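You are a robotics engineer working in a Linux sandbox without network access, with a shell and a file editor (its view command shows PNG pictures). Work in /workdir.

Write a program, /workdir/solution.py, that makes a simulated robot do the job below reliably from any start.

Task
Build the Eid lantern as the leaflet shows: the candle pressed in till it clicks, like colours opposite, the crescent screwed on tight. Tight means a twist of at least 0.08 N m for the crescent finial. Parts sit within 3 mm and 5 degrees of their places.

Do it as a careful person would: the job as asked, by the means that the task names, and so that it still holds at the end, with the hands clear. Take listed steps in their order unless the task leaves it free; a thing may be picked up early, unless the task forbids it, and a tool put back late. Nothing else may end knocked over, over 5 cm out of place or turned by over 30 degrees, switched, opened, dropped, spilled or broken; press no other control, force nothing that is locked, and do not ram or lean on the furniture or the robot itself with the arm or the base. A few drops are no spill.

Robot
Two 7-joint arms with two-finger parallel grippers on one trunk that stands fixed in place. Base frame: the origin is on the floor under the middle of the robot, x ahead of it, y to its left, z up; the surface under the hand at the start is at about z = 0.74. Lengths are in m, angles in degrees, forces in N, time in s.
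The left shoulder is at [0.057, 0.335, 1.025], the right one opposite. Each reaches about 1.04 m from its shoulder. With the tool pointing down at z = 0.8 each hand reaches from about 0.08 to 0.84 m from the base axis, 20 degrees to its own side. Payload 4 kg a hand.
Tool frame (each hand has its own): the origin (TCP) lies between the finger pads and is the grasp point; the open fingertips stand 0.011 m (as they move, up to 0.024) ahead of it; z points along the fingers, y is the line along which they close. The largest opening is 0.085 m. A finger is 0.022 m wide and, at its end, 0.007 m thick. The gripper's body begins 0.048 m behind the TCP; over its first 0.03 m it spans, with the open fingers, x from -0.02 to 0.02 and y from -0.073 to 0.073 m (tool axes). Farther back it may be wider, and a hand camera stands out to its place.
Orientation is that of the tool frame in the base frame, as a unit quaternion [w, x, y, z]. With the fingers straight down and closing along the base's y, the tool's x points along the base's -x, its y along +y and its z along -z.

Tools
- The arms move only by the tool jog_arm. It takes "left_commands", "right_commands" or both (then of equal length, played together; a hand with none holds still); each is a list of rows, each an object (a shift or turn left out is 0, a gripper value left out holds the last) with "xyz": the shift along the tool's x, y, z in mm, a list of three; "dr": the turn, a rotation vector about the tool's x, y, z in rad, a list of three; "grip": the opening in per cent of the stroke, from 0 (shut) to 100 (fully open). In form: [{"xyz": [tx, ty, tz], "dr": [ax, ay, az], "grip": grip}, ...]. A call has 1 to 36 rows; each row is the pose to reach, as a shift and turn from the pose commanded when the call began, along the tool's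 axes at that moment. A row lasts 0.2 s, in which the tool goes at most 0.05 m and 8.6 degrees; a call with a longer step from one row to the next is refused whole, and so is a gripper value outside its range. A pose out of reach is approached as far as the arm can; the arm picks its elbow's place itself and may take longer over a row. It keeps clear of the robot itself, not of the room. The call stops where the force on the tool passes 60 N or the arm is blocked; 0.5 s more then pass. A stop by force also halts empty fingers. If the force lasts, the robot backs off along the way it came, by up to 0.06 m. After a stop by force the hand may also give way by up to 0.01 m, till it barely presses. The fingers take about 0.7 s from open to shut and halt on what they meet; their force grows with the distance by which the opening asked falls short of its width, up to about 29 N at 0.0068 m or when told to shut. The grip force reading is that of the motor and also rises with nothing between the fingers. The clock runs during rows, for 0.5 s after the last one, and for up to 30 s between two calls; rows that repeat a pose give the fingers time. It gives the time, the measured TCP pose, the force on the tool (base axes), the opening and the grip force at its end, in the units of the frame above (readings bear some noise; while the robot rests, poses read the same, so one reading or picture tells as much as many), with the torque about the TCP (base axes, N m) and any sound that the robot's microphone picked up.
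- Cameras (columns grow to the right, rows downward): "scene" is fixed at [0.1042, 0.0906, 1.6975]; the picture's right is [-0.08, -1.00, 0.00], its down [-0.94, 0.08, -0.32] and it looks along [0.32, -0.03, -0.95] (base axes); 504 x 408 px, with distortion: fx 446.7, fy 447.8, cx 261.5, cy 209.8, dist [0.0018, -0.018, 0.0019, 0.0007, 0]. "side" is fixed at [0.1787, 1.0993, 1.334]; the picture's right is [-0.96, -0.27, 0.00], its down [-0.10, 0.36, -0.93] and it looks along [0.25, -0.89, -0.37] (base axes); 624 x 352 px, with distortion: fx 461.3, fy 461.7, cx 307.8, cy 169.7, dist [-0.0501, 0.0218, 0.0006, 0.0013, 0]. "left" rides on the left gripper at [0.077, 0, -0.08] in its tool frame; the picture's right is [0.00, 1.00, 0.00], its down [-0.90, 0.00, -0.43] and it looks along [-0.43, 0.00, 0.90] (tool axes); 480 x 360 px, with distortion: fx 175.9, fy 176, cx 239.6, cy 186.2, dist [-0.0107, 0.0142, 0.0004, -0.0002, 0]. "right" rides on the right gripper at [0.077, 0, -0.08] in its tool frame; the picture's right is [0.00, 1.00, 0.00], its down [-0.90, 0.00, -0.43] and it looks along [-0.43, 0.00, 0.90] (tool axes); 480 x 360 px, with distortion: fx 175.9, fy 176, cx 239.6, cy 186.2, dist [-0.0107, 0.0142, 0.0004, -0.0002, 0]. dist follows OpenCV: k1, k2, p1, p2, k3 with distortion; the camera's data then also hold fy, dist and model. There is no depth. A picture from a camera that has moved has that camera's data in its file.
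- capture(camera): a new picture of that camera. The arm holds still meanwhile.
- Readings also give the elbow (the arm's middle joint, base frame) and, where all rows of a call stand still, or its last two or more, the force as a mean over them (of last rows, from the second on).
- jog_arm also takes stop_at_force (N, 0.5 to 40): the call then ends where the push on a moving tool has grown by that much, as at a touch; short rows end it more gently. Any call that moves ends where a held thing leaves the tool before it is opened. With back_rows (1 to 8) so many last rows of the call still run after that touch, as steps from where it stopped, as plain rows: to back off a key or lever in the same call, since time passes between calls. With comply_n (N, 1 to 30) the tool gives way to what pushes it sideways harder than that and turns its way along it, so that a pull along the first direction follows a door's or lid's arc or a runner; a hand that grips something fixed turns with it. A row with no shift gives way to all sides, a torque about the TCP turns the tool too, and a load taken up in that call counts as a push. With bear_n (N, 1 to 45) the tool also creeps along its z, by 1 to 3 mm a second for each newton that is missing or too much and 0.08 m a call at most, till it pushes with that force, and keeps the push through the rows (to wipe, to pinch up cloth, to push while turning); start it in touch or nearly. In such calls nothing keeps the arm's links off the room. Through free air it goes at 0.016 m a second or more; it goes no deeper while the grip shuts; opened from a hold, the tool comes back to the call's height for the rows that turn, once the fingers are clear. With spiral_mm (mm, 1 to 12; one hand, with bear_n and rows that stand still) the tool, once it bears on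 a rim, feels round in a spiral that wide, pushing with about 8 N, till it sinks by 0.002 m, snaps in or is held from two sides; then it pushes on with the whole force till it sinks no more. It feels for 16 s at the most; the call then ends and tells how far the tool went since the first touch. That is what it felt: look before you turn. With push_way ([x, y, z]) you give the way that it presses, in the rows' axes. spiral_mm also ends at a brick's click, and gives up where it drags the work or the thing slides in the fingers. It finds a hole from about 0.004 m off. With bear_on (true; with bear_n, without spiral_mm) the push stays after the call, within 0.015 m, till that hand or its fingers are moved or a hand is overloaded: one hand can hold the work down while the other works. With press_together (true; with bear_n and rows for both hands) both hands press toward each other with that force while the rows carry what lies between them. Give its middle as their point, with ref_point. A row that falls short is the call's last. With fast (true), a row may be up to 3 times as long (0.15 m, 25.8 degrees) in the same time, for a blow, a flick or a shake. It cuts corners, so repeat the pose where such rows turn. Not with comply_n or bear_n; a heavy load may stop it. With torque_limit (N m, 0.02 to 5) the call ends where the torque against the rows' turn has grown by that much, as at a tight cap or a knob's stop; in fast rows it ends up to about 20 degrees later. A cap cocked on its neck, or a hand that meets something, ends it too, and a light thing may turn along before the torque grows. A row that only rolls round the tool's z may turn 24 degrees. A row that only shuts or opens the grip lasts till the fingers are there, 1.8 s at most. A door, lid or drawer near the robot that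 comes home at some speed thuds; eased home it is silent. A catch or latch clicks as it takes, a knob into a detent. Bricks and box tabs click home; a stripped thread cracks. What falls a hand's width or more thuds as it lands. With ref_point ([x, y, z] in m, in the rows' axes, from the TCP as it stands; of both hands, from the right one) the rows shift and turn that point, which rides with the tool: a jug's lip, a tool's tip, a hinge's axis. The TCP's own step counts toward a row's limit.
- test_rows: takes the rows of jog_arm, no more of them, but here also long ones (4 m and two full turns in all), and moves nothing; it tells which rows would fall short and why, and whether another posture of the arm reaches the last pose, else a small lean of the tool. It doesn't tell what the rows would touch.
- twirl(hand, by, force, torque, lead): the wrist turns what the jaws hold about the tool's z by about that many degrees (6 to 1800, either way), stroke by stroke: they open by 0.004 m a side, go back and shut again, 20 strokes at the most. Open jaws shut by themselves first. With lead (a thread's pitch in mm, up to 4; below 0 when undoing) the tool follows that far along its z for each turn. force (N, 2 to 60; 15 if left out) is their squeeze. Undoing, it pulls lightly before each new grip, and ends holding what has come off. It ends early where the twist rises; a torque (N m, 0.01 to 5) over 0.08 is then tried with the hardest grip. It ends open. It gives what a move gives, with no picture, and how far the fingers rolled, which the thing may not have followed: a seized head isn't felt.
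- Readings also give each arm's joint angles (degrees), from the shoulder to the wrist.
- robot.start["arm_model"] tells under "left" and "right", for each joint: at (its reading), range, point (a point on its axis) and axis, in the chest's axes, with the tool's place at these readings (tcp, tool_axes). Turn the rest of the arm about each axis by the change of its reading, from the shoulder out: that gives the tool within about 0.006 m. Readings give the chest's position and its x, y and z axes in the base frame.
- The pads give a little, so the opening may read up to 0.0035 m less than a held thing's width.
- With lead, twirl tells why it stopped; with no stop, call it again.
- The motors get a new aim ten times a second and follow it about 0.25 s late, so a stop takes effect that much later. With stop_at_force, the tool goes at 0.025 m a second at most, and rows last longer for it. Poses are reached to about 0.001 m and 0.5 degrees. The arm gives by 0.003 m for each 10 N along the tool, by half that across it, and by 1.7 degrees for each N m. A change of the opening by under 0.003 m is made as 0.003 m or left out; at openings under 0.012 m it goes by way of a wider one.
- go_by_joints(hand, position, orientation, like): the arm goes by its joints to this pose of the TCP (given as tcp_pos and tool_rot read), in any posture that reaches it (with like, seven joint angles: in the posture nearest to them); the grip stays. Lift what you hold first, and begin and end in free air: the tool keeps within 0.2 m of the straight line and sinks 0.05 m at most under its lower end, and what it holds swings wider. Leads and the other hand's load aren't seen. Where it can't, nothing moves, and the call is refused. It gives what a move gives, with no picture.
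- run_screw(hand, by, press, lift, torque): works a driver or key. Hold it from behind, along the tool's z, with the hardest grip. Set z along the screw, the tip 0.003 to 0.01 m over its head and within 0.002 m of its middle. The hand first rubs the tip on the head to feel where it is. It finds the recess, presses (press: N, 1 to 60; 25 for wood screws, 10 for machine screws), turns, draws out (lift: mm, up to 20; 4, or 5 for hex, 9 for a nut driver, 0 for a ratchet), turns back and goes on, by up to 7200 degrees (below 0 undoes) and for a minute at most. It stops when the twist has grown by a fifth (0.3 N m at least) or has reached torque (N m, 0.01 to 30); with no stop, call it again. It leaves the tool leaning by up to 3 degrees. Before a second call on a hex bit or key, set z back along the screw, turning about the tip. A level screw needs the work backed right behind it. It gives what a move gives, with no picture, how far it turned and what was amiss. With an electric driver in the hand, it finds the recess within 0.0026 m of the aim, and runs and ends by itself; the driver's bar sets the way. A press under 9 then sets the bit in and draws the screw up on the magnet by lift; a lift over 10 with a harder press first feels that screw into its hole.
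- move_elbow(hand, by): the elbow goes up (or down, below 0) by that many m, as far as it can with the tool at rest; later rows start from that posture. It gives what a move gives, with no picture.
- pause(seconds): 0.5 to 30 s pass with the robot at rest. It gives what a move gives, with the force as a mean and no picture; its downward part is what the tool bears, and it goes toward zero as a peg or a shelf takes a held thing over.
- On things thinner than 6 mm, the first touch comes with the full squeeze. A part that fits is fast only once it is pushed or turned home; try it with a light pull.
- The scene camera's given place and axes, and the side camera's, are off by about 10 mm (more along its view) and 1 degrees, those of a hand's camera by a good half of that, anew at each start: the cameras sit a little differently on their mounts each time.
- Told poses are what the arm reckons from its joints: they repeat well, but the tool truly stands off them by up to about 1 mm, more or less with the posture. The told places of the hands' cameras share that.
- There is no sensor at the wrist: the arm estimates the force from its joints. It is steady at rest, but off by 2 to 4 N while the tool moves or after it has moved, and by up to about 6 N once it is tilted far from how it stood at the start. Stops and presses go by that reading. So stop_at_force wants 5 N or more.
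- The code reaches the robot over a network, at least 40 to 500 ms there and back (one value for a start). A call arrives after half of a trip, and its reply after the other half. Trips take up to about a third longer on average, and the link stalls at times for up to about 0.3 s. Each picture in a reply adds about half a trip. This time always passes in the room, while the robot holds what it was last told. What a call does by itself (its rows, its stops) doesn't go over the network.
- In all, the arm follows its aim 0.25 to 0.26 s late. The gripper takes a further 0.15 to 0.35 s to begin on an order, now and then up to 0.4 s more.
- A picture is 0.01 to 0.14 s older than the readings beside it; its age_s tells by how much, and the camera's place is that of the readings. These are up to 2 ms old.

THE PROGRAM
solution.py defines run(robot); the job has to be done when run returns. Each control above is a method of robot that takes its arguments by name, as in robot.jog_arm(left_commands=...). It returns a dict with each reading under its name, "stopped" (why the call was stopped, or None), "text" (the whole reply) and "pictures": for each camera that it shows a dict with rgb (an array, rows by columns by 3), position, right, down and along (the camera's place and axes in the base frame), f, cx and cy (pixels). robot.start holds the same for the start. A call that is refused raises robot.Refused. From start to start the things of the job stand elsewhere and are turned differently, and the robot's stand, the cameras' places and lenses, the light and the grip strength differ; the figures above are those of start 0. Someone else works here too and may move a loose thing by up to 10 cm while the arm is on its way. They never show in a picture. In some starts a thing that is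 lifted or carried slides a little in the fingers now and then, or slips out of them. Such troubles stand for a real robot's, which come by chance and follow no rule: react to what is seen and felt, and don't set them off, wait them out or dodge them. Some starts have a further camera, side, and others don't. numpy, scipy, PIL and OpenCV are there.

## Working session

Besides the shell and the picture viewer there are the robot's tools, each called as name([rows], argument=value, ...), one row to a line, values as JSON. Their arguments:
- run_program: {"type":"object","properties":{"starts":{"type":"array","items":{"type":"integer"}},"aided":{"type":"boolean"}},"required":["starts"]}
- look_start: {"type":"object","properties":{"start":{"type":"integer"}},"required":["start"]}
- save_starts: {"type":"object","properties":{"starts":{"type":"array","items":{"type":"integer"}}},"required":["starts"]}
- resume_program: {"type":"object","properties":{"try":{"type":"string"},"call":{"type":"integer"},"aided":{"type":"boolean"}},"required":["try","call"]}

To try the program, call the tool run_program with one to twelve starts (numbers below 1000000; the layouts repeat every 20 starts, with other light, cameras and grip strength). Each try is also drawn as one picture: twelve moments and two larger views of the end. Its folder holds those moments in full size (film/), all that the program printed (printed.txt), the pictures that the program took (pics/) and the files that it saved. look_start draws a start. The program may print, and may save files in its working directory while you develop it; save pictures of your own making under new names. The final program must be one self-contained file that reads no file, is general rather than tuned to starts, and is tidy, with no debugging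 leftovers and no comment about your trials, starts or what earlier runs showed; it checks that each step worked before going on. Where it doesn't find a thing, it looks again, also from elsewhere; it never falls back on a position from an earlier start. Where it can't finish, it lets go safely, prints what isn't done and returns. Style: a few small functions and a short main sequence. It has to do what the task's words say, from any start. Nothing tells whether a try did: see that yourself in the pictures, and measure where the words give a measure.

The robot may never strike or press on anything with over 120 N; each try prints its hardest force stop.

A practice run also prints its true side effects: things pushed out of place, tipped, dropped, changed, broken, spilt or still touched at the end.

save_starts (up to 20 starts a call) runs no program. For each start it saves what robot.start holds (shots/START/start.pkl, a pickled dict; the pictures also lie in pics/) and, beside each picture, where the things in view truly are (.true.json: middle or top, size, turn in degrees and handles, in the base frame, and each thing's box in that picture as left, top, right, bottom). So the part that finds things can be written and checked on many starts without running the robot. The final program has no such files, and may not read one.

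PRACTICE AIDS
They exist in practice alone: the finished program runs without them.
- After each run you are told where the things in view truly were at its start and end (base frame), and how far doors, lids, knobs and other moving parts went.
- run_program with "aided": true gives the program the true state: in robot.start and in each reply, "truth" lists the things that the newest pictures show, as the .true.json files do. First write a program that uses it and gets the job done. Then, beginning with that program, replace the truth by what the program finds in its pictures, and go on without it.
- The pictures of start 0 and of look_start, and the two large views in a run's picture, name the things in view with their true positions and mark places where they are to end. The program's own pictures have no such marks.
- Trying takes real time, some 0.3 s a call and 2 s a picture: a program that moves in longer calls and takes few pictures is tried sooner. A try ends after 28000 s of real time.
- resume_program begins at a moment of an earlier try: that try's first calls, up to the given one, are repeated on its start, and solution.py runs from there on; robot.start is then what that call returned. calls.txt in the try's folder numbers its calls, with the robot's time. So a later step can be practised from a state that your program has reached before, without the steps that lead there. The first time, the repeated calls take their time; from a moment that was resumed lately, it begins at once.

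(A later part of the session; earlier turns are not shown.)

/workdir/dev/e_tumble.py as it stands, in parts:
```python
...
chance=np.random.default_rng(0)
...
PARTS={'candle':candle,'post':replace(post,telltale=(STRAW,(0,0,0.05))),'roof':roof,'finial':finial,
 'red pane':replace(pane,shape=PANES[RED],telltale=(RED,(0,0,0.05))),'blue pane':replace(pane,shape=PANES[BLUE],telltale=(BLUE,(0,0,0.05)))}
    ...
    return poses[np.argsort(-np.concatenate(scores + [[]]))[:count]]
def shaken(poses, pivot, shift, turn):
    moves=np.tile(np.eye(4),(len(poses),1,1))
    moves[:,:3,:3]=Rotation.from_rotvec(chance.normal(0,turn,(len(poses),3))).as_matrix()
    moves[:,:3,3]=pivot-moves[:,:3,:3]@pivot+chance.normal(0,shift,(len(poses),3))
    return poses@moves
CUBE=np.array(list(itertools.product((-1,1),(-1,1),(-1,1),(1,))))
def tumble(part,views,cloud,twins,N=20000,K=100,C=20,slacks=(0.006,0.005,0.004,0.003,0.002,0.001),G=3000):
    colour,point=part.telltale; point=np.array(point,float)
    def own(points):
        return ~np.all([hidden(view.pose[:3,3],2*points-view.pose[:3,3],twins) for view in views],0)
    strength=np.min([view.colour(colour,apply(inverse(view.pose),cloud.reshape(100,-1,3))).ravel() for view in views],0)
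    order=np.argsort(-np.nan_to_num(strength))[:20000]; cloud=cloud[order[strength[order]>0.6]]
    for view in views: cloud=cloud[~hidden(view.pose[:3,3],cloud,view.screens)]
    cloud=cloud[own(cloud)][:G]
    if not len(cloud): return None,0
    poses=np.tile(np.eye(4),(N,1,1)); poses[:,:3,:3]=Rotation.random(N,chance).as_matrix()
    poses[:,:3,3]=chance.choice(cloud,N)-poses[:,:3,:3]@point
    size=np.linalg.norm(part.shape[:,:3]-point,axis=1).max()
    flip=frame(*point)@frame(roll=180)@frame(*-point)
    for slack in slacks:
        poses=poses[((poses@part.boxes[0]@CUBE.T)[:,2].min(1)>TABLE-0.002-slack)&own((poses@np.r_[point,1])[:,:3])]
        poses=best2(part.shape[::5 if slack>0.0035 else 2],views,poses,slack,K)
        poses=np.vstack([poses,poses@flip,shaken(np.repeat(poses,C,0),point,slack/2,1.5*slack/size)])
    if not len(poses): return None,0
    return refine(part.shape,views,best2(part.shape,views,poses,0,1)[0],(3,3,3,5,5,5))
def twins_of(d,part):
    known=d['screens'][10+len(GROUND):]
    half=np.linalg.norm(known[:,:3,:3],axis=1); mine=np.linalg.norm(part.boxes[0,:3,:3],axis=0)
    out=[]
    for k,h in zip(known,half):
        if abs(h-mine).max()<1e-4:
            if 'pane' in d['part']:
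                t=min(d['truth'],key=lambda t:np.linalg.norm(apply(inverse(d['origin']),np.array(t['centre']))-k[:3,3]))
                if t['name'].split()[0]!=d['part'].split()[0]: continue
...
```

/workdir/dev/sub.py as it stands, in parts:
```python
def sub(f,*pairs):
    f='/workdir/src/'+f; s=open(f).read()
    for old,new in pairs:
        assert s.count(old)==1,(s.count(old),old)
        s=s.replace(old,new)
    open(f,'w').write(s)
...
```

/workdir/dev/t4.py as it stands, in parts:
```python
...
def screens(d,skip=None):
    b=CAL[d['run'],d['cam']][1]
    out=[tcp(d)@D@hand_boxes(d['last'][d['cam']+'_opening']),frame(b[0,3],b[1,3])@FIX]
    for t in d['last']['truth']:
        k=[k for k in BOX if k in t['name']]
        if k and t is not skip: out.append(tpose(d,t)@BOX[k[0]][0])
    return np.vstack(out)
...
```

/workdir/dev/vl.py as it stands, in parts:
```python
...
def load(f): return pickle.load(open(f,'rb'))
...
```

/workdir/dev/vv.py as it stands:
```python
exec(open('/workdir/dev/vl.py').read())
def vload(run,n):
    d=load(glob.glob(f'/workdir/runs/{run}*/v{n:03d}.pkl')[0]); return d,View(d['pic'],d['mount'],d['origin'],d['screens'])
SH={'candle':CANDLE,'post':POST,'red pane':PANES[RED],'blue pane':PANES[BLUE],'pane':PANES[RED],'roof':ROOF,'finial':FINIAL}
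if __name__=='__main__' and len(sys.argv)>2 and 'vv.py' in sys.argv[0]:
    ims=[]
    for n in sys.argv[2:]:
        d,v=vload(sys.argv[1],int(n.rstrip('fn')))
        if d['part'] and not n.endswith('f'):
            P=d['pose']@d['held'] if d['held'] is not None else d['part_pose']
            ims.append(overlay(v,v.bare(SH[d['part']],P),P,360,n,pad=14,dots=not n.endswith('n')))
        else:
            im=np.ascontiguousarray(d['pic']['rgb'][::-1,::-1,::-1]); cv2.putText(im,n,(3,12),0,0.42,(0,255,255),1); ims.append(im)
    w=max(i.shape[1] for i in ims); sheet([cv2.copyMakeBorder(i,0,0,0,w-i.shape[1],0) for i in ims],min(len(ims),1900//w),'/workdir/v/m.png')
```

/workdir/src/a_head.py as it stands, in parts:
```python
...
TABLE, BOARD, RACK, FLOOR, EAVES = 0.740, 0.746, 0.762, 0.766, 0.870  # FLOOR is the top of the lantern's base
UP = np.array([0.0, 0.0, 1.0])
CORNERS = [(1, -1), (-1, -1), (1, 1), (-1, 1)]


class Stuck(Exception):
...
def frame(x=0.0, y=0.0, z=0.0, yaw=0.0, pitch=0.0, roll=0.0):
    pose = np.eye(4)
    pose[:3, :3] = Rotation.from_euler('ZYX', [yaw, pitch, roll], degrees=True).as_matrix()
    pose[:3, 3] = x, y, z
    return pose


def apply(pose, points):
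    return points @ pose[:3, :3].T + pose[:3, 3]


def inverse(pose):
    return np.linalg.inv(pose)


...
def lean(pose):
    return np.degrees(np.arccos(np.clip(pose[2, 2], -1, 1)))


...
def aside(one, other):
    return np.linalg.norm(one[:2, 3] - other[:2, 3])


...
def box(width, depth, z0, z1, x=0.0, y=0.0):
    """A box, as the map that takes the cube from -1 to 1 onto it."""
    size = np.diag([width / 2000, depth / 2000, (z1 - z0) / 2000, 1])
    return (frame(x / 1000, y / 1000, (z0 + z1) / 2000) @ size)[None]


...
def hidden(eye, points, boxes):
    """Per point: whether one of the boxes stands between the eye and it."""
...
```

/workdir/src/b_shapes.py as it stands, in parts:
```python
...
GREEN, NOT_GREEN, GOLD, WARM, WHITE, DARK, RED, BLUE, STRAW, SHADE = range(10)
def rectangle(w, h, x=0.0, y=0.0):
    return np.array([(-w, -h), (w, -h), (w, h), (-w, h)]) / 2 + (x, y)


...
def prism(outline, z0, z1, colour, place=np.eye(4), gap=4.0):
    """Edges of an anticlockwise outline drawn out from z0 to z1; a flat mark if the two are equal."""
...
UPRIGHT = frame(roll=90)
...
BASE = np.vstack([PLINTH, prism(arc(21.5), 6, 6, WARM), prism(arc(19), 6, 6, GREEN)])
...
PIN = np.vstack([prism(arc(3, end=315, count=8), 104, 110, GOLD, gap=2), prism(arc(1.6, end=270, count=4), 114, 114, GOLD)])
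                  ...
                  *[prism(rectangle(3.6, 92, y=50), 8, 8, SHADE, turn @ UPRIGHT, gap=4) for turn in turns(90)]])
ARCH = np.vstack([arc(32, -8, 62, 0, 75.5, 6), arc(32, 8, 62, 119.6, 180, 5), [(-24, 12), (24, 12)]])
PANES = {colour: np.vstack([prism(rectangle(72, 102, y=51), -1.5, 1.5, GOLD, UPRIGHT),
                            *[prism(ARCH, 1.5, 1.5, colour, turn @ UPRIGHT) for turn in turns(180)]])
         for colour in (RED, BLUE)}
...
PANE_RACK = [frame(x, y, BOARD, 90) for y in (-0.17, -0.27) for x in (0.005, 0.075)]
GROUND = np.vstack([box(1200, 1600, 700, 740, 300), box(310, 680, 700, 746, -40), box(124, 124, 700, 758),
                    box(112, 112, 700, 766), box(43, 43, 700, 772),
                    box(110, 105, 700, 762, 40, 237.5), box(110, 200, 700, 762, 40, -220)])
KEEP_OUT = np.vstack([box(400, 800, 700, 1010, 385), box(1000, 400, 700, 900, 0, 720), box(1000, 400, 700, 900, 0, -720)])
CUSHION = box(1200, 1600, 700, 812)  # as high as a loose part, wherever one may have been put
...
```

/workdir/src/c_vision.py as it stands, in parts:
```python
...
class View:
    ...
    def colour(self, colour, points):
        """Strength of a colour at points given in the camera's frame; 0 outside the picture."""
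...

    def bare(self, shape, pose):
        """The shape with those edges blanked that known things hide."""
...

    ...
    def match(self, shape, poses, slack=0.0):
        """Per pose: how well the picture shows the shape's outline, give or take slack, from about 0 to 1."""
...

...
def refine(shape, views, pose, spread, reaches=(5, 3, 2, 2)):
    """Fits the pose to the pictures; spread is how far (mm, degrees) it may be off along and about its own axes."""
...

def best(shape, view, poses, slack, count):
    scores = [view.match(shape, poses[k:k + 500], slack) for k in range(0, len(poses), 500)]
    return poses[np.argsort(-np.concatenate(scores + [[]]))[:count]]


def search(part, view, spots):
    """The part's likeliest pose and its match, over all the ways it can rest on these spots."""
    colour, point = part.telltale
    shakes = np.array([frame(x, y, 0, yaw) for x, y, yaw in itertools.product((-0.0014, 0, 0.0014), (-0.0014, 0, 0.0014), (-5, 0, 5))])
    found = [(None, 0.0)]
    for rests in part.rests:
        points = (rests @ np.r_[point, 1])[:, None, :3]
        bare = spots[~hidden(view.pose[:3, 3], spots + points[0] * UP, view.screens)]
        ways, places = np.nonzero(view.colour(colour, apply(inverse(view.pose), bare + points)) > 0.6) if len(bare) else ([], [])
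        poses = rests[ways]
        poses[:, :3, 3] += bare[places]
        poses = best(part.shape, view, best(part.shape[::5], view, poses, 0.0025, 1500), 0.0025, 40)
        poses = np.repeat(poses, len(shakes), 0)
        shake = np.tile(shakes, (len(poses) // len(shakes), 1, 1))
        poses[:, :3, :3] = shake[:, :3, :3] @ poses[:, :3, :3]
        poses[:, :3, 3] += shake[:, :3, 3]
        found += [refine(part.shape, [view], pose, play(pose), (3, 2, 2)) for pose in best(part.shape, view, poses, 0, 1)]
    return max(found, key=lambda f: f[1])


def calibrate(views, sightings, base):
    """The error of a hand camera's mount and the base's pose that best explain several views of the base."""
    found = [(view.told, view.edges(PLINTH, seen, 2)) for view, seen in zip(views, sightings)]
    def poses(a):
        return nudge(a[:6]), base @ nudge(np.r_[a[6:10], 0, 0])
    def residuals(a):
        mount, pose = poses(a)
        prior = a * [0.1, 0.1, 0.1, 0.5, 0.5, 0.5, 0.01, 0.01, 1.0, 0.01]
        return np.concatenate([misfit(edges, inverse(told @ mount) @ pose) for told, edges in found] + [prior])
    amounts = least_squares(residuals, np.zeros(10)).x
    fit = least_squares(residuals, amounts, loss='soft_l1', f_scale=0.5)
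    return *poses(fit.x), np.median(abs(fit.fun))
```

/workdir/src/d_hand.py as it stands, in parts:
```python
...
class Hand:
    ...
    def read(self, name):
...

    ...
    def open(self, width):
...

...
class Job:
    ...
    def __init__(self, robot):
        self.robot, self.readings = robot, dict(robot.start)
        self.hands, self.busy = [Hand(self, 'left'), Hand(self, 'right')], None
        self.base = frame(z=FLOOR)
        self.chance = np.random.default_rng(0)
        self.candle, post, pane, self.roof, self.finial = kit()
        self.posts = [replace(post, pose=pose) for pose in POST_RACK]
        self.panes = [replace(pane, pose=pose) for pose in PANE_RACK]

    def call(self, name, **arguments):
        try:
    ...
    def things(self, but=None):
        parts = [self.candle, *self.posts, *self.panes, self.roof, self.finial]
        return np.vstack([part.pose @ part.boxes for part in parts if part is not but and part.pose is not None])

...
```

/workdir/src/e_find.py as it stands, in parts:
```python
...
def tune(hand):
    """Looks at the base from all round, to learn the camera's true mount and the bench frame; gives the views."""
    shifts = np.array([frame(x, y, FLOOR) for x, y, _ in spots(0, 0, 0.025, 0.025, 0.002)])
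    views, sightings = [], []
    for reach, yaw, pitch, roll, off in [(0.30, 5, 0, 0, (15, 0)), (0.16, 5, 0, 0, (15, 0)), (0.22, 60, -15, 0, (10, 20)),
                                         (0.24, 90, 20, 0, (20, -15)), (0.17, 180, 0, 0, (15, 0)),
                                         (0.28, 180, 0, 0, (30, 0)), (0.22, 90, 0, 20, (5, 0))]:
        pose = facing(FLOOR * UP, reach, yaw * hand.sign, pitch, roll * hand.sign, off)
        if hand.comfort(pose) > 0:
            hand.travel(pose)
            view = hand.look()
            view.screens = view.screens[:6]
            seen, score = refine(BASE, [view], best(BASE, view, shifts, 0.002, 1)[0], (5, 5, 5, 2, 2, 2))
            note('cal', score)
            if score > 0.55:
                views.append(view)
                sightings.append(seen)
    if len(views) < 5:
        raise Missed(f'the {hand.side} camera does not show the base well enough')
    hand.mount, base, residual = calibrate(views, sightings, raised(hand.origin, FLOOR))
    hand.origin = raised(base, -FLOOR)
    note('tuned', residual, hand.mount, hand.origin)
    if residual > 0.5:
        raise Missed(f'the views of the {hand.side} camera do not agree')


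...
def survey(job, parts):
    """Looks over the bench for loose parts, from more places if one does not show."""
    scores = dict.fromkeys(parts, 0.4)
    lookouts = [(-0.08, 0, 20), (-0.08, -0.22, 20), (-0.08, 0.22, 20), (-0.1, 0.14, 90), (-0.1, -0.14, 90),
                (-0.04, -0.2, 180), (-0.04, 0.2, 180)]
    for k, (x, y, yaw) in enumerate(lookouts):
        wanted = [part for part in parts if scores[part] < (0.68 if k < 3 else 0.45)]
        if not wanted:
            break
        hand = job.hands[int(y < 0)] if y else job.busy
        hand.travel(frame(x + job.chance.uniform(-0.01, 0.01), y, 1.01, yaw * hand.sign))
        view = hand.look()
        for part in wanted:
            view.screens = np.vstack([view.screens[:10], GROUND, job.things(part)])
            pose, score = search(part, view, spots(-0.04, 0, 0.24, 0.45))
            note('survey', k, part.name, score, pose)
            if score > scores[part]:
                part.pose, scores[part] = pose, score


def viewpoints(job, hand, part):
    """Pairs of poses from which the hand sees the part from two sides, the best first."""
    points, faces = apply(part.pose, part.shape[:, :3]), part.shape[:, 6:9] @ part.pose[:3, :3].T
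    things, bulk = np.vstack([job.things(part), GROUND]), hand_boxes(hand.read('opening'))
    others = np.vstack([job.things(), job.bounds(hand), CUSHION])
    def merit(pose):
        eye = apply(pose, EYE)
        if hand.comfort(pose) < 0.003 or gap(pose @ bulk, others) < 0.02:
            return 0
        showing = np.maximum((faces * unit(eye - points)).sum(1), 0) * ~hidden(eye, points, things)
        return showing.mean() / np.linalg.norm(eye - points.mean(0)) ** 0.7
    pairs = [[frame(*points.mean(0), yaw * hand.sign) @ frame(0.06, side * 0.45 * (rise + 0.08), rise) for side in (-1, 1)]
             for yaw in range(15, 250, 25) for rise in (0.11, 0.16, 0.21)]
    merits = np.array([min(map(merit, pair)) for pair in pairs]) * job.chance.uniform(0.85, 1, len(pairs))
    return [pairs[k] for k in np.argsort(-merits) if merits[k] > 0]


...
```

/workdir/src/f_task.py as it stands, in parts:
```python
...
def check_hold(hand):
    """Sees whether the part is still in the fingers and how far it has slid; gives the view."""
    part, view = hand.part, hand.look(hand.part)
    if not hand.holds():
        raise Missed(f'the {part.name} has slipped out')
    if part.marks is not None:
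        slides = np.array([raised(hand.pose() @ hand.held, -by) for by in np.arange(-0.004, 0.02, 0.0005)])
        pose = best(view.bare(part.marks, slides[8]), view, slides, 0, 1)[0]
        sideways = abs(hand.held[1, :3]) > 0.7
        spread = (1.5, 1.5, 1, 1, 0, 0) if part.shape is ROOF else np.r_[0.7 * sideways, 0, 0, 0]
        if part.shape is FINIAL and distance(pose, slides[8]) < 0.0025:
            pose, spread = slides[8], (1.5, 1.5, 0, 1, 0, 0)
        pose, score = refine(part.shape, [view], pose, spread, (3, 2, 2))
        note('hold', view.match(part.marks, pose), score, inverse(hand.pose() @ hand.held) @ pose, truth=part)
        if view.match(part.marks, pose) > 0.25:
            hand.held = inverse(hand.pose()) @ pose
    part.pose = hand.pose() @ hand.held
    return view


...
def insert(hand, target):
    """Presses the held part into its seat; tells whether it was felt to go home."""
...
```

View /workdir/start0/pics/000_scene.png

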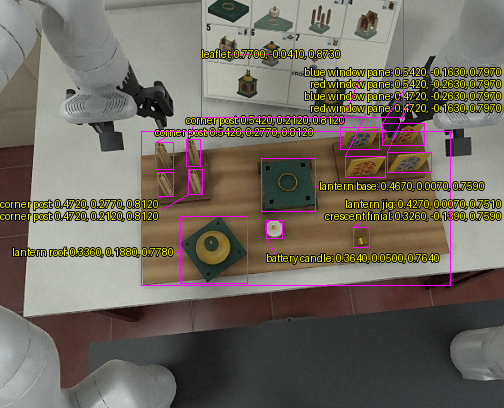

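```bash
cd /workdir; cat dev/vl.py; ls runs | tail -50; grep -n "pane" runs/024_start10/log.txt | tail -30 | cut -c1-200
```

```text
import glob,pickle,sys,time
exec(''.join(open(f'/workdir/src/{n}.py').read() for n in ('a_head','b_shapes','c_vision')))
np.set_printoptions(suppress=True,precision=2,linewidth=200)
def load(f): return pickle.load(open(f,'rb'))
def truth(d,name,p=None):
    t=[t for t in d['last']['truth'] if name in t['name']]
    if p is not None and t: t=[min(t,key=lambda t:np.linalg.norm(np.array(t['centre'])-p))]
    return t[0] if t else None
def tcp(d,side=None):
    side=side or d['cam']; T=np.eye(4); T[:3,3]=d['last'][side+'_tcp_pos']; T[:3,:3]=Rotation.from_quat(d['last'][side+'_tool_rot'],scalar_first=True).as_matrix(); return T
def six(T): return np.r_[T[:3,3]*1000,Rotation.from_matrix(T[:3,:3]).as_euler('ZYX',degrees=True)]
def overlay(view,shape,pose,size=330,text='',pad=6,dots=True):
    p,a,act=view.outline(shape,pose); u,v,ins=view.pixels(p)
    cu,cv_=(u.min()+u.max())/2,(v.min()+v.max())/2; h=max(np.ptp(u),np.ptp(v))/2+pad; s=size/2/h
    M=np.array([[-s,0,size/2+s*cu],[0,-s,size/2+s*cv_]])
    im=cv2.warpAffine(np.ascontiguousarray(view.lens['rgb'][:,:,::-1]),M,(size,size),flags=cv2.INTER_CUBIC)
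    if dots:
        for x,y in zip(u[act>0],v[act>0]): cv2.circle(im,(int(round(size/2+s*(cu-x))),int(round(size/2+s*(cv_-y)))),1,(255,0,255),-1)
    cv2.putText(im,text,(3,12),0,0.42,(0,255,255),1); return im
def sheet(ims,cols,out):
    ims=list(ims)
    while len(ims)%cols: ims.append(np.zeros_like(ims[0]))
    cv2.imwrite(out,np.vstack([np.hstack(ims[i:i+cols]) for i in range(0,len(ims),cols)]))
def local(shape,view,pose,span,step,reach=3):
    g=np.arange(-span,span+1e-6,step); P=np.repeat(pose[None],len(g)**2,0)
    P[:,:2,3]+=np.array(list(itertools.product(g,g))); return P[view.match(shape,P,0.002).argmax()]
009_start0
010_start0
011_start1
011_start2
011_start3
012_start4
012_start5
012_start6
012_start7
012_start8
012_start9
013_start2
014_start0
015_start0
016_start1
016_start2
016_start5
016_start7
017_start1
018_start1
019_start1
019_start2
019_start3
019_start4
019_start6
019_start7
019_start8
019_start9
020_start0
020_start1
021_start10
021_start11
021_start12
021_start13
021_start14
022_start1
022_start17
022_start3
023_start10
023_start12
023_start17
023_start3
024_start10
024_start12
024_start15
024_start16
024_start17
024_start18
024_start19
025_start19
70: 277 #41 inspect red pane 0.674 [4.6 -169.9 746.0 90.0 0.0 0.0]  TRUE [5.0 -170.0 797.0] y-90.0 t0
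71: 277 #41 plan red pane right 15 [0.0 -0.2 0.8 -90.0 0.0 0.0] [0.0 0.0 0.9 -89.9 0.0 0.0] True 
78: 308 #44 inspect red pane 0.48 [40.7 0.5 765.7 89.8 0.0 0.0]  TRUE [40.0 0.0 817.0] y-90.0 t0
79: 315 #46 inspect red pane 0.429 [75.7 -270.8 746.0 90.8 0.0 0.0]  TRUE [75.0 -270.0 797.0] y-90.0 t0
80: 315 #46 plan red pane right 15 [0.1 -0.3 0.8 -89.2 0.0 0.0] [-0.0 0.0 0.9 -89.9 0.0 0.0] True 
87: 346 #49 inspect red pane 0.478 [-42.3 0.4 766.3 89.9 0.0 0.0]  TRUE [-42.0 0.0 817.0] y-90.0 t0
88: 353 #51 inspect blue pane 0.426 [75.4 -170.6 746.0 90.1 0.0 0.0]  TRUE [75.0 -170.0 797.0] y-90.0 t0
89: 353 #51 plan blue pane right 15 [0.1 -0.2 0.8 -89.9 0.0 0.0] [-0.0 0.0 0.9 -179.9 0.0 0.0] True 
96: 394 #54 inspect blue pane 0.413 [-0.6 42.3 766.1 -0.9 0.0 0.0]  TRUE [-1.0 42.0 817.0] y-180.0 t0
97: 405 #56 inspect blue pane 0.621 [4.9 -269.8 746.0 90.0 0.0 0.0]  TRUE [5.0 -270.0 797.0] y-90.0 t0
98: 405 #56 plan blue pane right 15 [0.0 -0.3 0.8 -90.0 0.0 0.0] [-0.0 -0.0 0.9 -179.9 0.0 0.0] True 
107: 439 #60 inspect blue pane 0.363 [-0.9 -39.5 768.3 0.8 0.0 0.0]  TRUE [-1.0 -39.0 819.0] y-179.0 t2
```

```bash
cd /workdir; cat > dev/e_splay.py <<'E'
exec(open('/workdir/dev/e_tumble.py').read().split("def pairs")[0])
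def pairs(pattern):
    for run in sorted(glob.glob('/workdir/runs/'+pattern)):
        for line in open(run+'/log.txt'):
            if 'inspect' in line and 'pane' in line:
                n=int(line.split('#')[1].split()[0]); yield os.path.basename(run),n,line
for run,n,line in [*pairs('019*'),*pairs('021*'),*pairs('024*')]:
    (d0,v0),(d,v)=vload(run,n-1),vload(run,n); P=d['part_pose']
    if abs(P[:2,3]).max()>0.05 or lean(P)>20: continue
    posts=[frame(0.041*i,0.041*j,FLOOR) for i,j in CORNERS]
    posts=[p for p in posts if aside(p,P)<0.05]
    for w in (v0,v): w.screens=w.screens[:10]
    r=[refine(PIN,[v0,v],p,(3,3,0,0,0,0)) for p in posts]
    ts=sorted([t for t in d['truth'] if 'post' in t['name']],key=lambda t:np.linalg.norm(np.array(t['centre'])-(d['origin']@P)[:3,3]))[:2]
    print(run,n,['%.1f %.2f'%(aside(a,p)*1000,s) for (a,s),p in zip(r,posts)],['%.2f'%np.mean([w.match(PIN,p,0.002) for w in (v0,v)]) for p in posts],[t['tilt'] for t in ts])
E
python3 dev/e_splay.py
```

```text
019_start1 44 ['0.3 0.77', '0.9 0.75'] ['0.79', '0.73'] [0, 0]
019_start1 49 ['0.4 0.73', '0.6 0.74'] ['0.76', '0.76'] [0, 0]
019_start1 54 ['0.4 0.77', '0.5 0.67'] ['0.79', '0.69'] [0, 0]
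019_start1 59 ['0.6 0.73', '0.7 0.64'] ['0.75', '0.69'] [0, 0]
019_start2 44 ['0.7 0.77', '0.8 0.75'] ['0.73', '0.76'] [0, 0]
019_start2 49 ['0.7 0.76', '0.6 0.74'] ['0.78', '0.68'] [0, 0]
019_start2 54 ['1.0 0.73', '0.5 0.75'] ['0.75', '0.73'] [0, 0]
019_start2 59 ['0.6 0.74', '0.4 0.65'] ['0.78', '0.72'] [0, 0]
019_start3 43 ['0.4 0.65', '0.7 0.66'] ['0.71', '0.72'] [0, 0]
019_start3 48 ['1.1 0.68', '1.5 0.72'] ['0.73', '0.72'] [0, 0]
019_start4 44 ['0.6 0.70', '0.8 0.72'] ['0.71', '0.72'] [0, 0]
019_start4 49 ['0.7 0.65', '1.0 0.78'] ['0.69', '0.76'] [0, 0]
019_start4 54 ['0.5 0.73', '0.8 0.76'] ['0.72', '0.78'] [0, 0]
019_start4 61 ['0.5 0.71', '0.2 0.64'] ['0.75', '0.70'] [0, 0]
019_start6 44 ['0.6 0.80', '0.4 0.77'] ['0.79', '0.76'] [0, 0]
019_start6 49 ['0.4 0.72', '0.1 0.76'] ['0.76', '0.81'] [0, 0]
019_start6 54 ['0.8 0.74', '0.5 0.71'] ['0.80', '0.73'] [0, 0]
019_start6 59 ['1.5 0.72', '1.2 0.66'] ['0.76', '0.68'] [0, 0]
019_start7 42 ['0.9 0.72', '0.5 0.75'] ['0.67', '0.79'] [0, 0]
019_start7 47 ['0.6 0.73', '0.5 0.75'] ['0.75', '0.78'] [0, 0]
019_start7 52 ['0.8 0.72', '0.9 0.73'] ['0.73', '0.74'] [0, 0]
019_start7 57 ['0.6 0.76', '0.7 0.65'] ['0.74', '0.67'] [0, 0]
019_start8 44 ['0.5 0.81', '0.8 0.76'] ['0.80', '0.74'] [0, 0]
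019_start8 49 ['0.8 0.67', '1.0 0.76'] ['0.70', '0.73'] [0, 0]
019_start8 54 ['0.4 0.75', '0.9 0.57'] ['0.72', '0.60'] [0, 0]
019_start8 59 ['0.7 0.71', '0.9 0.66'] ['0.70', '0.74'] [0, 0]
019_start9 44 ['0.3 0.71', '0.2 0.73'] ['0.71', '0.72'] [0, 0]
019_start9 49 ['0.9 0.70', '0.7 0.74'] ['0.72', '0.75'] [0, 0]
019_start9 54 ['0.8 0.73', '1.3 0.75'] ['0.68', '0.75'] [0, 0]
019_start9 59 ['0.7 0.75', '0.9 0.66'] ['0.73', '0.68'] [0, 0]
021_start11 44 ['0.4 0.66', '0.5 0.76'] ['0.58', '0.73'] [0, 0]
021_start11 49 ['0.3 0.67', '0.7 0.66'] ['0.72', '0.74'] [0, 0]
021_start11 54 ['0.5 0.72', '0.9 0.76'] ['0.72', '0.77'] [0, 0]
021_start11 59 ['0.3 0.69', '0.9 0.64'] ['0.75', '0.66'] [0, 0]
021_start13 44 ['0.4 0.76', '0.3 0.77'] ['0.79', '0.75'] [0, 0]
021_start13 49 ['2.7 0.01', '1.6 0.03'] ['-0.08', '-0.13'] [5, 4]
021_start13 51 ['4.8 0.69', '5.4 0.75'] ['-0.36', '-0.40'] [3, 3]
021_start13 54 ['1.9 0.77', '1.0 0.75'] ['0.78', '0.75'] [0, 0]
021_start13 59 ['1.3 0.76', '1.2 0.76'] ['0.73', '0.72'] [0, 0]
021_start13 64 ['1.7 0.71', '1.6 0.63'] ['0.72', '0.65'] [0, 0]
021_start14 44 ['1.1 0.69', '1.0 0.71'] ['0.68', '0.69'] [0, 0]
021_start14 49 ['1.3 0.70', '1.1 0.62'] ['0.67', '0.64'] [0, 0]
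021_start14 54 ['0.9 0.77', '1.1 0.69'] ['0.76', '0.74'] [0, 0]
021_start14 59 ['0.9 0.68', '0.4 0.65'] ['0.74', '0.71'] [0, 0]
024_start10 44 ['0.7 0.69', '1.3 0.74'] ['0.70', '0.72'] [0, 0]
024_start10 49 ['0.8 0.66', '0.8 0.70'] ['0.73', '0.72'] [0, 0]
024_start10 54 ['1.4 0.68', '0.8 0.78'] ['0.74', '0.75'] [0, 0]
024_start10 60 ['2.3 -0.01', '3.6 0.09'] ['-0.29', '-0.05'] [5, 4]
024_start12 43 ['0.9 0.81', '0.8 0.74'] ['0.75', '0.72'] [0, 0]
024_start12 48 ['0.8 0.72', '0.9 0.74'] ['0.77', '0.74'] [0, 0]
024_start12 53 ['0.8 0.74', '0.6 0.52'] ['0.78', '0.59'] [0, 0]
024_start12 58 ['1.0 0.78', '0.5 0.79'] ['0.74', '0.80'] [0, 0]
024_start15 44 ['0.2 0.79', '0.2 0.74'] ['0.77', '0.74'] [0, 0]
024_start15 49 ['0.6 0.74', '0.8 0.75'] ['0.76', '0.74'] [0, 0]
024_start15 54 ['0.6 0.74', '0.9 0.74'] ['0.69', '0.76'] [0, 0]
024_start15 59 ['0.5 0.76', '0.3 0.65'] ['0.77', '0.69'] [0, 0]
024_start16 46 ['0.4 0.79', '0.5 0.74'] ['0.77', '0.74'] [0, 0]
024_start16 51 ['1.1 0.74', '0.6 0.71'] ['0.76', '0.72'] [0, 0]
024_start16 58 ['0.2 0.76', '0.5 0.76'] ['0.78', '0.77'] [0, 0]
024_start16 63 ['1.5 0.73', '0.4 0.74'] ['0.76', '0.75'] [0, 0]
024_start17 44 ['0.9 0.80', '0.8 0.75'] ['0.76', '0.75'] [0, 0]
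024_start18 44 ['0.6 0.78', '0.3 0.73'] ['0.76', '0.74'] [0, 0]
024_start18 49 ['0.7 0.76', '0.6 0.76'] ['0.77', '0.76'] [0, 0]
024_start18 54 ['1.2 0.73', '0.7 0.77'] ['0.70', '0.77'] [0, 0]
024_start18 59 ['0.3 0.74', '0.3 0.64'] ['0.74', '0.68'] [0, 0]
024_start19 42 ['0.6 0.72', '0.6 0.70'] ['0.77', '0.72'] [0, 0]
024_start19 47 ['0.8 0.75', '0.8 0.76'] ['0.78', '0.75'] [0, 0]
024_start19 52 ['0.2 0.72', '0.8 0.68'] ['0.77', '0.68'] [0, 0]
024_start19 57 ['0.9 0.75', '0.8 0.65'] ['0.79', '0.68'] [0, 0]
```

```bash
cd /workdir; python3 - <<'E'
import json,glob,numpy as np
for s in range(20):
    f=glob.glob(f'shots/{s}/**/*scene*.true.json',recursive=True)
    T=json.load(open(f[0])); T=T if isinstance(T,list) else T.get('things',T)
    b=[t for t in T if 'base' in t['name']][0]; l=[t for t in T if 'leaflet' in t['name']]
    if s==0: print(l)
    if l: print(s,np.round((np.array(l[0]['centre'])-[*b['centre'][:2],0])*1000),l[0].get('size'),l[0].get('yaw'),l[0].get('tilt'),'base',b['centre'],b['yaw'])
E
grep -h -B3 -A3 "slipped" runs/019*/log.txt runs/02[1-4]*/log.txt | cut -c1-170 | grep -v "^--" | grep "slipped\|inspect" | head -50
```

```text
[{'name': 'leaflet', 'centre': [0.77, -0.041, 0.873], 'size': [0.42, 0.193, 0.265], 'yaw': -104.0, 'tilt': 0, 'foot_top_z': [0.74, 1.005], 'box': [201, -5, 403, 117]}]
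0 [303. -48. 873.] [0.42, 0.193, 0.265] -104.0 0 base [0.467, 0.007, 0.759] -90.0
1 [281. -12. 873.] [0.42, 0.193, 0.265] -102.0 0 base [0.417, -0.093, 0.759] -90.0
2 [299.  18. 873.] [0.42, 0.193, 0.265] -105.0 0 base [0.467, -0.043, 0.759] -90.0
3 [282. -95. 873.] [0.42, 0.193, 0.265] -99.0 0 base [0.517, 0.057, 0.759] -90.0
4 [302.  47. 873.] [0.42, 0.193, 0.265] -70.0 0 base [0.467, 0.057, 0.759] -90.0
5 [288. -29. 873.] [0.42, 0.193, 0.265] -85.0 0 base [0.517, -0.093, 0.759] -90.0
6 [276. -78. 873.] [0.42, 0.193, 0.265] -93.0 0 base [0.467, 0.007, 0.759] -90.0
7 [ 304. -105.  873.] [0.42, 0.193, 0.265] -76.0 0 base [0.567, -0.043, 0.759] -90.0
8 [301. -37. 873.] [0.42, 0.193, 0.265] -79.0 0 base [0.417, 0.057, 0.759] -90.0
9 [293. -93. 873.] [0.42, 0.193, 0.265] -98.0 0 base [0.517, 0.007, 0.759] -90.0
10 [ 274. -105.  873.] [0.42, 0.193, 0.265] -83.0 0 base [0.417, 0.107, 0.759] -90.0
11 [288.  99. 873.] [0.42, 0.193, 0.265] -101.0 0 base [0.467, 0.007, 0.759] -90.0
12 [300. 134. 873.] [0.42, 0.193, 0.265] -83.0 0 base [0.417, 0.007, 0.759] -90.0
13 [282. -44. 873.] [0.42, 0.193, 0.265] -90.0 0 base [0.467, -0.043, 0.759] -90.0
14 [274.  52. 873.] [0.42, 0.193, 0.265] -98.0 0 base [0.517, 0.007, 0.759] -90.0
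15 [282.  61. 873.] [0.42, 0.193, 0.265] -97.0 0 base [0.467, 0.007, 0.759] -90.0
16 [298.  11. 873.] [0.42, 0.193, 0.265] -85.0 0 base [0.417, 0.007, 0.759] -90.0
17 [291. -90. 873.] [0.42, 0.193, 0.265] -81.0 0 base [0.417, 0.057, 0.759] -90.0
18 [285.  60. 873.] [0.42, 0.193, 0.265] -98.0 0 base [0.417, -0.043, 0.759] -90.0
```

```bash
cd /workdir; grep "MISS" runs/012*/log.txt runs/016*/log.txt runs/019*/log.txt runs/02[1-4]*/log.txt | cut -c1-210 | awk '!s[$1 $5 $6 $7 $8 $9 $10]++' | head -50
```

```text
runs/019_start3/log.txt: 294 #50 MISS the right arm stopped short (stopped in row 4 (right hand): the held thing left the tool; the commanded pose is now the measured one) 
runs/019_start3/log.txt: 321 #56 MISS the blue pane is not to be found 
runs/019_start4/log.txt: 358 #56 MISS the right arm stopped short (stopped in row 5 (right hand): the held thing left the tool; the commanded pose is now the measured one) 
runs/019_start7/log.txt: 113 #21 MISS the right arm stopped short (None) 
runs/019_start9/log.txt: 510 #66 MISS the right arm stopped short (stopped in row 7 (right hand): the held thing left the tool; the commanded pose is now the measured one) 
runs/021_start13/log.txt: 331 #49 MISS the left arm stopped short (stopped in row 5 (left hand): the held thing left the tool; the commanded pose is now the measured one) 
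runs/021_start13/log.txt: 576 #81 MISS the finial does not go in 
runs/021_start13/log.txt:1030 #118 MISS the finial does not go in 
runs/024_start10/log.txt: 516 #64 MISS the roof does not go in 
runs/024_start10/log.txt:1009 #94 MISS the roof does not go in 
runs/024_start10/log.txt:1094 #99 MISS the roof does not go in 
runs/024_start10/log.txt:1175 #104 MISS the roof does not go in 
runs/024_start10/log.txt:1258 #109 MISS the roof does not go in 
runs/024_start15/log.txt: 495 #66 MISS the left arm stopped short (stopped in row 14 (left hand): the held thing left the tool; the commanded pose is now the measured one) 
runs/024_start15/log.txt: 547 #74 MISS the finial has moved 
runs/024_start16/log.txt: 289 #53 MISS the right arm stopped short (stopped in row 4 (right hand): the held thing left the tool; the commanded pose is now the measured one) 
runs/024_start17/log.txt: 327 #46 MISS the right arm stopped short (stopped in row 5 (right hand): the held thing left the tool; the commanded pose is now the measured one) 
runs/024_start17/log.txt: 368 #53 MISS there is no view of the red pane grep: runs/012*/log.txt: No such file or directory
grep: runs/016*/log.txt: No such file or directory
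```

```bash
cd /workdir; cp -r src src_025; python3 - <<'E'
import sys; sys.path.insert(0,'dev')
from sub import *
sub('b_shapes.py',
("box(400, 800, 700, 1010, 385), box(1000","frame(0.17, 0, TABLE, pitch=33) @ box(400, 800, 0, 330, 200),\n                      box(1000"),
("ARCH = np.vstack(","FRAME = prism(rectangle(72, 102, y=51), -1.5, 1.5, GOLD, UPRIGHT)\nARCH = np.vstack("),
("""np.vstack([prism(rectangle(72, 102, y=51), -1.5, 1.5, GOLD, UPRIGHT),
                            *[prism(ARCH""","""np.vstack([FRAME, *[prism(ARCH"""),
)
sub('c_vision.py',
("""def best(shape, view, poses, slack, count):
    scores = [view.match(shape, poses[k:k + 500], slack) for k in range(0, len(poses), 500)]
""","""def best(shape, views, poses, slack, count):
    scores = [sum(view.match(shape, poses[k:k + 500], slack) for view in views) for k in range(0, len(poses), 500)]
"""),
("best(part.shape, view, best(part.shape[::5], view, poses","best(part.shape, [view], best(part.shape[::5], [view], poses"),
("for pose in best(part.shape, view, poses, 0, 1)]","for pose in best(part.shape, [view], poses, 0, 1)]"),
("def calibrate(",'''def shaken(poses, pivot, shift, turn):
    """The poses, each shifted and turned about a point of its own by a chance amount."""
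    moves = np.tile(np.eye(4), (len(poses), 1, 1))
    moves[:, :3, :3] = Rotation.from_rotvec(CHANCE.normal(0, turn, (len(poses), 3))).as_matrix()
    moves[:, :3, 3] = pivot - moves[:, :3, :3] @ pivot + CHANCE.normal(0, shift, (len(poses), 3))
    return poses @ moves


def tumble(part, views, near, twins):
    """The part's likeliest poses near a point with their matches, however it may have come to lie; twins are left out."""
    (colour, point), middle = part.telltale, part.boxes[0, :3, 3]
    def free(points):
        return ~np.all([hidden(view.pose[:3, 3], points, np.vstack([view.screens, *twins])) for view in views], 0)
    cloud = near + CHANCE.uniform(-0.08, 0.08, (100, 3000, 3))
    strength = np.nan_to_num(np.min([view.colour(colour, apply(inverse(view.pose), cloud)) for view in views], 0))
    cloud = cloud[strength > 0.6][np.argsort(-strength[strength > 0.6])[:20000]]
    cloud = cloud[free(cloud)][:3000]
    if not len(cloud):
        return []
    poses = shaken(np.tile(frame(*-np.array(point)), (20000, 1, 1)), point, 0, 10)
    poses[:, :3, 3] += CHANCE.choice(cloud, len(poses))
    size = np.linalg.norm(part.shape[:, :3] - middle, axis=1).max()
    flip = frame(*middle, roll=180) @ frame(*-middle)
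    for slack in (0.006, 0.005, 0.004, 0.003, 0.002, 0.001):
        bulk = poses @ part.boxes[0]
        poses = poses[(bulk[:, 2, 3] - abs(bulk[:, 2, :3]).sum(1) > TABLE - 0.01 - slack) & free(bulk[:, :3, 3])]
        poses = best(part.shape[::5 if slack > 0.0035 else 2], views, poses, slack, 100)
        poses = np.vstack([poses, poses @ flip, shaken(np.repeat(poses, 20, 0), middle, slack / 2, 1.5 * slack / size)])
    return [refine(part.shape, views, pose @ turn, (3, 3, 3, 5, 5, 5))
            for pose in best(part.shape, views, poses, 0, 1) for turn in (np.eye(4), flip)]


def calibrate('''))
sub('a_head.py',("CORNERS = [(1, -1), (-1, -1), (1, 1), (-1, 1)]\n","CORNERS = [(1, -1), (-1, -1), (1, 1), (-1, 1)]\nCHANCE = np.random.default_rng(0)\n"))
sub('d_hand.py',("        self.chance = np.random.default_rng(0)\n",""),
("""        self.panes = [replace(pane, pose=pose) for pose in PANE_RACK]
""","""        self.panes = [replace(pane, pose=pose) for pose in PANE_RACK]
        self.parts = [self.candle, *self.posts, *self.panes, self.roof, self.finial]
"""),
("""        parts = [self.candle, *self.posts, *self.panes, self.roof, self.finial]
        return np.vstack([part.pose @ part.boxes for part in parts if""","""        return np.vstack([part.pose @ part.boxes for part in self.parts if"""))
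sub('e_find.py',("best(BASE, view, shifts","best(BASE, [view], shifts"),("x + job.chance.uniform","x + CHANCE.uniform"),("* job.chance.uniform(0.85","* CHANCE.uniform(0.85"))
sub('f_task.py',("best(view.bare(part.marks, slides[8]), view, slides","best(view.bare(part.marks, slides[8]), [view], slides"))
E
cat > dev/e_tum2.py <<'E'
exec(open('/workdir/dev/e_tumble.py').read().split("def best2")[0])
PARTS['post']=post
exec("def twins_of"+open('/workdir/dev/e_tumble.py').read().split("def twins_of")[1].split("def test")[0])
def test(run,n):
    (d0,v0),(d,v)=vload(run,n-1),vload(run,n); part=PARTS[d['part']]
    mid=(d['part_pose']@part.boxes)[0,:3,3]
    ts=[t for t in d['truth'] if d['part'].split()[-1] in t['name'] and d['part'].split()[0] in t['name']]
    known=d['screens'][10+len(GROUND):]
    T=[(apply(inverse(d['origin']),np.array(t['centre'])),t) for t in ts]
    T=[x for x in T if np.linalg.norm(known[:,:3,3]-x[0],axis=1).min()>0.012] or T
    if not T: return
    c,t=min(T,key=lambda x:np.linalg.norm(x[0]-mid))
    if np.linalg.norm(c-mid)>0.09: return
    t0=time.time()
    f=tumble(part,[v0,v],c+chance.normal(0,0.01,3),[twins_of(d,part)])
    if not f: return run,n,d['part'],99,0,0,0,t['tilt'],0,None
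    p,s=max(f,key=lambda x:x[1])
    pts=apply(p,part.shape[:,:3]); e=np.linalg.norm((pts.min(0)+pts.max(0))/2-c)*1000
    return run,n,d['part'],e,s,min(x[1] for x in f),lean(p),t['tilt'],time.time()-t0,(v0,v,part,p)
if 'e_tum2' in sys.argv[0]:
    for run,n,line in [*pairs('024_start17'),*pairs('020*'),*[x for x in pairs('019_start3') if x[1]>50],*[x for x in pairs('024_start15') if x[1]>60]]:
        r=test(run,n)
        if r: print('%s %d %s err %.1f score %.2f/%.2f lean %.0f true %.0f  %.1fs'%r[:9],line.split()[4 if 'pane' not in line else 5])
E
python3 dev/e_tum2.py
```

```text
024_start17 21 candle err 2.2 score 0.83/0.56 lean 1 true 0  3.9s 0.839
024_start17 25 post err 75.6 score 0.17/0.15 lean 40 true 0  4.2s 0.529
024_start17 29 post err 1.3 score 0.46/0.38 lean 0 true 0  3.6s 0.461
024_start17 33 post err 43.0 score 0.32/0.27 lean 173 true 0  3.7s 0.45
024_start17 37 post err 0.8 score 0.48/0.39 lean 0 true 0  4.5s 0.49
024_start17 41 red pane err 1.2 score 0.60/0.50 lean 1 true 0  3.3s 0.657
024_start17 44 red pane err 1.5 score 0.46/0.43 lean 1 true 0  2.9s 0.447
024_start17 46 red pane err 14.5 score 0.32/0.29 lean 7 true 0  2.6s 0.402
024_start17 48 red pane err 1.8 score 0.63/0.58 lean 104 true 103  2.4s -0.01
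020_start0 21 candle err 1.7 score 0.79/0.59 lean 1 true 0  2.7s 0.794
020_start0 25 post err 0.6 score 0.48/0.41 lean 0 true 0  3.3s 0.466
020_start0 28 post err 1.0 score 0.49/0.42 lean 1 true 0  3.3s -0.0178
020_start1 21 candle err 1.9 score 0.81/0.53 lean 1 true 0  2.6s 0.806
020_start1 25 post err 0.9 score 0.48/0.40 lean 1 true 0  3.3s 0.485
020_start1 28 post err 1.6 score 0.49/0.43 lean 96 true 96  3.2s 0.00839
020_start1 33 post err 26.3 score 0.20/0.16 lean 74 true 96  4.2s 0.488
020_start1 39 post err 1.5 score 0.51/0.42 lean 1 true 0  3.4s 0.511
020_start1 42 post err 1.2 score 0.51/0.41 lean 0 true 0  3.7s 0.517
020_start1 46 post err 0.7 score 0.50/0.40 lean 0 true 0  4.0s 0.501
020_start1 49 post err 0.3 score 0.55/0.46 lean 0 true 0  3.8s 0.547
020_start1 53 post err 1.1 score 0.52/0.44 lean 0 true 0  3.4s 0.518
019_start3 52 blue pane err 21.8 score 0.21/0.19 lean 91 true 2  2.6s 0.422
019_start3 54 blue pane err 1.9 score 0.57/0.54 lean 88 true 90  2.3s -0.0896
019_start3 56 blue pane err 2.0 score 0.59/0.53 lean 88 true 90  2.5s -0.086
019_start3 58 blue pane err 2.1 score 0.60/0.52 lean 89 true 90  2.4s -0.0778
019_start3 60 blue pane err 2.3 score 0.63/0.58 lean 88 true 90  2.7s -0.094
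024_start15 61 roof err 3.3 score 0.67/0.60 lean 0 true 0  2.9s 0.672
024_start15 65 finial err 1.6 score 0.60/0.31 lean 86 true 90  2.2s 0.603
024_start15 73 finial err 5.6 score 0.63/0.36 lean 110 true 113  2.1s 0.633
024_start15 76 finial err 4.8 score 0.63/0.32 lean 110 true 113  2.3s 0.585
024_start15 79 finial err 4.7 score 0.67/0.29 lean 111 true 113  2.4s 0.561
024_start15 83 finial err 1.1 score 0.63/0.30 lean 84 true 90  2.2s 0.607
024_start15 87 finial err 1.5 score 0.60/0.27 lean 5 true 0  2.2s 0.614
024_start15 91 finial err 2.3 score 0.46/0.20 lean 10 true 0  2.6s 0.525
```

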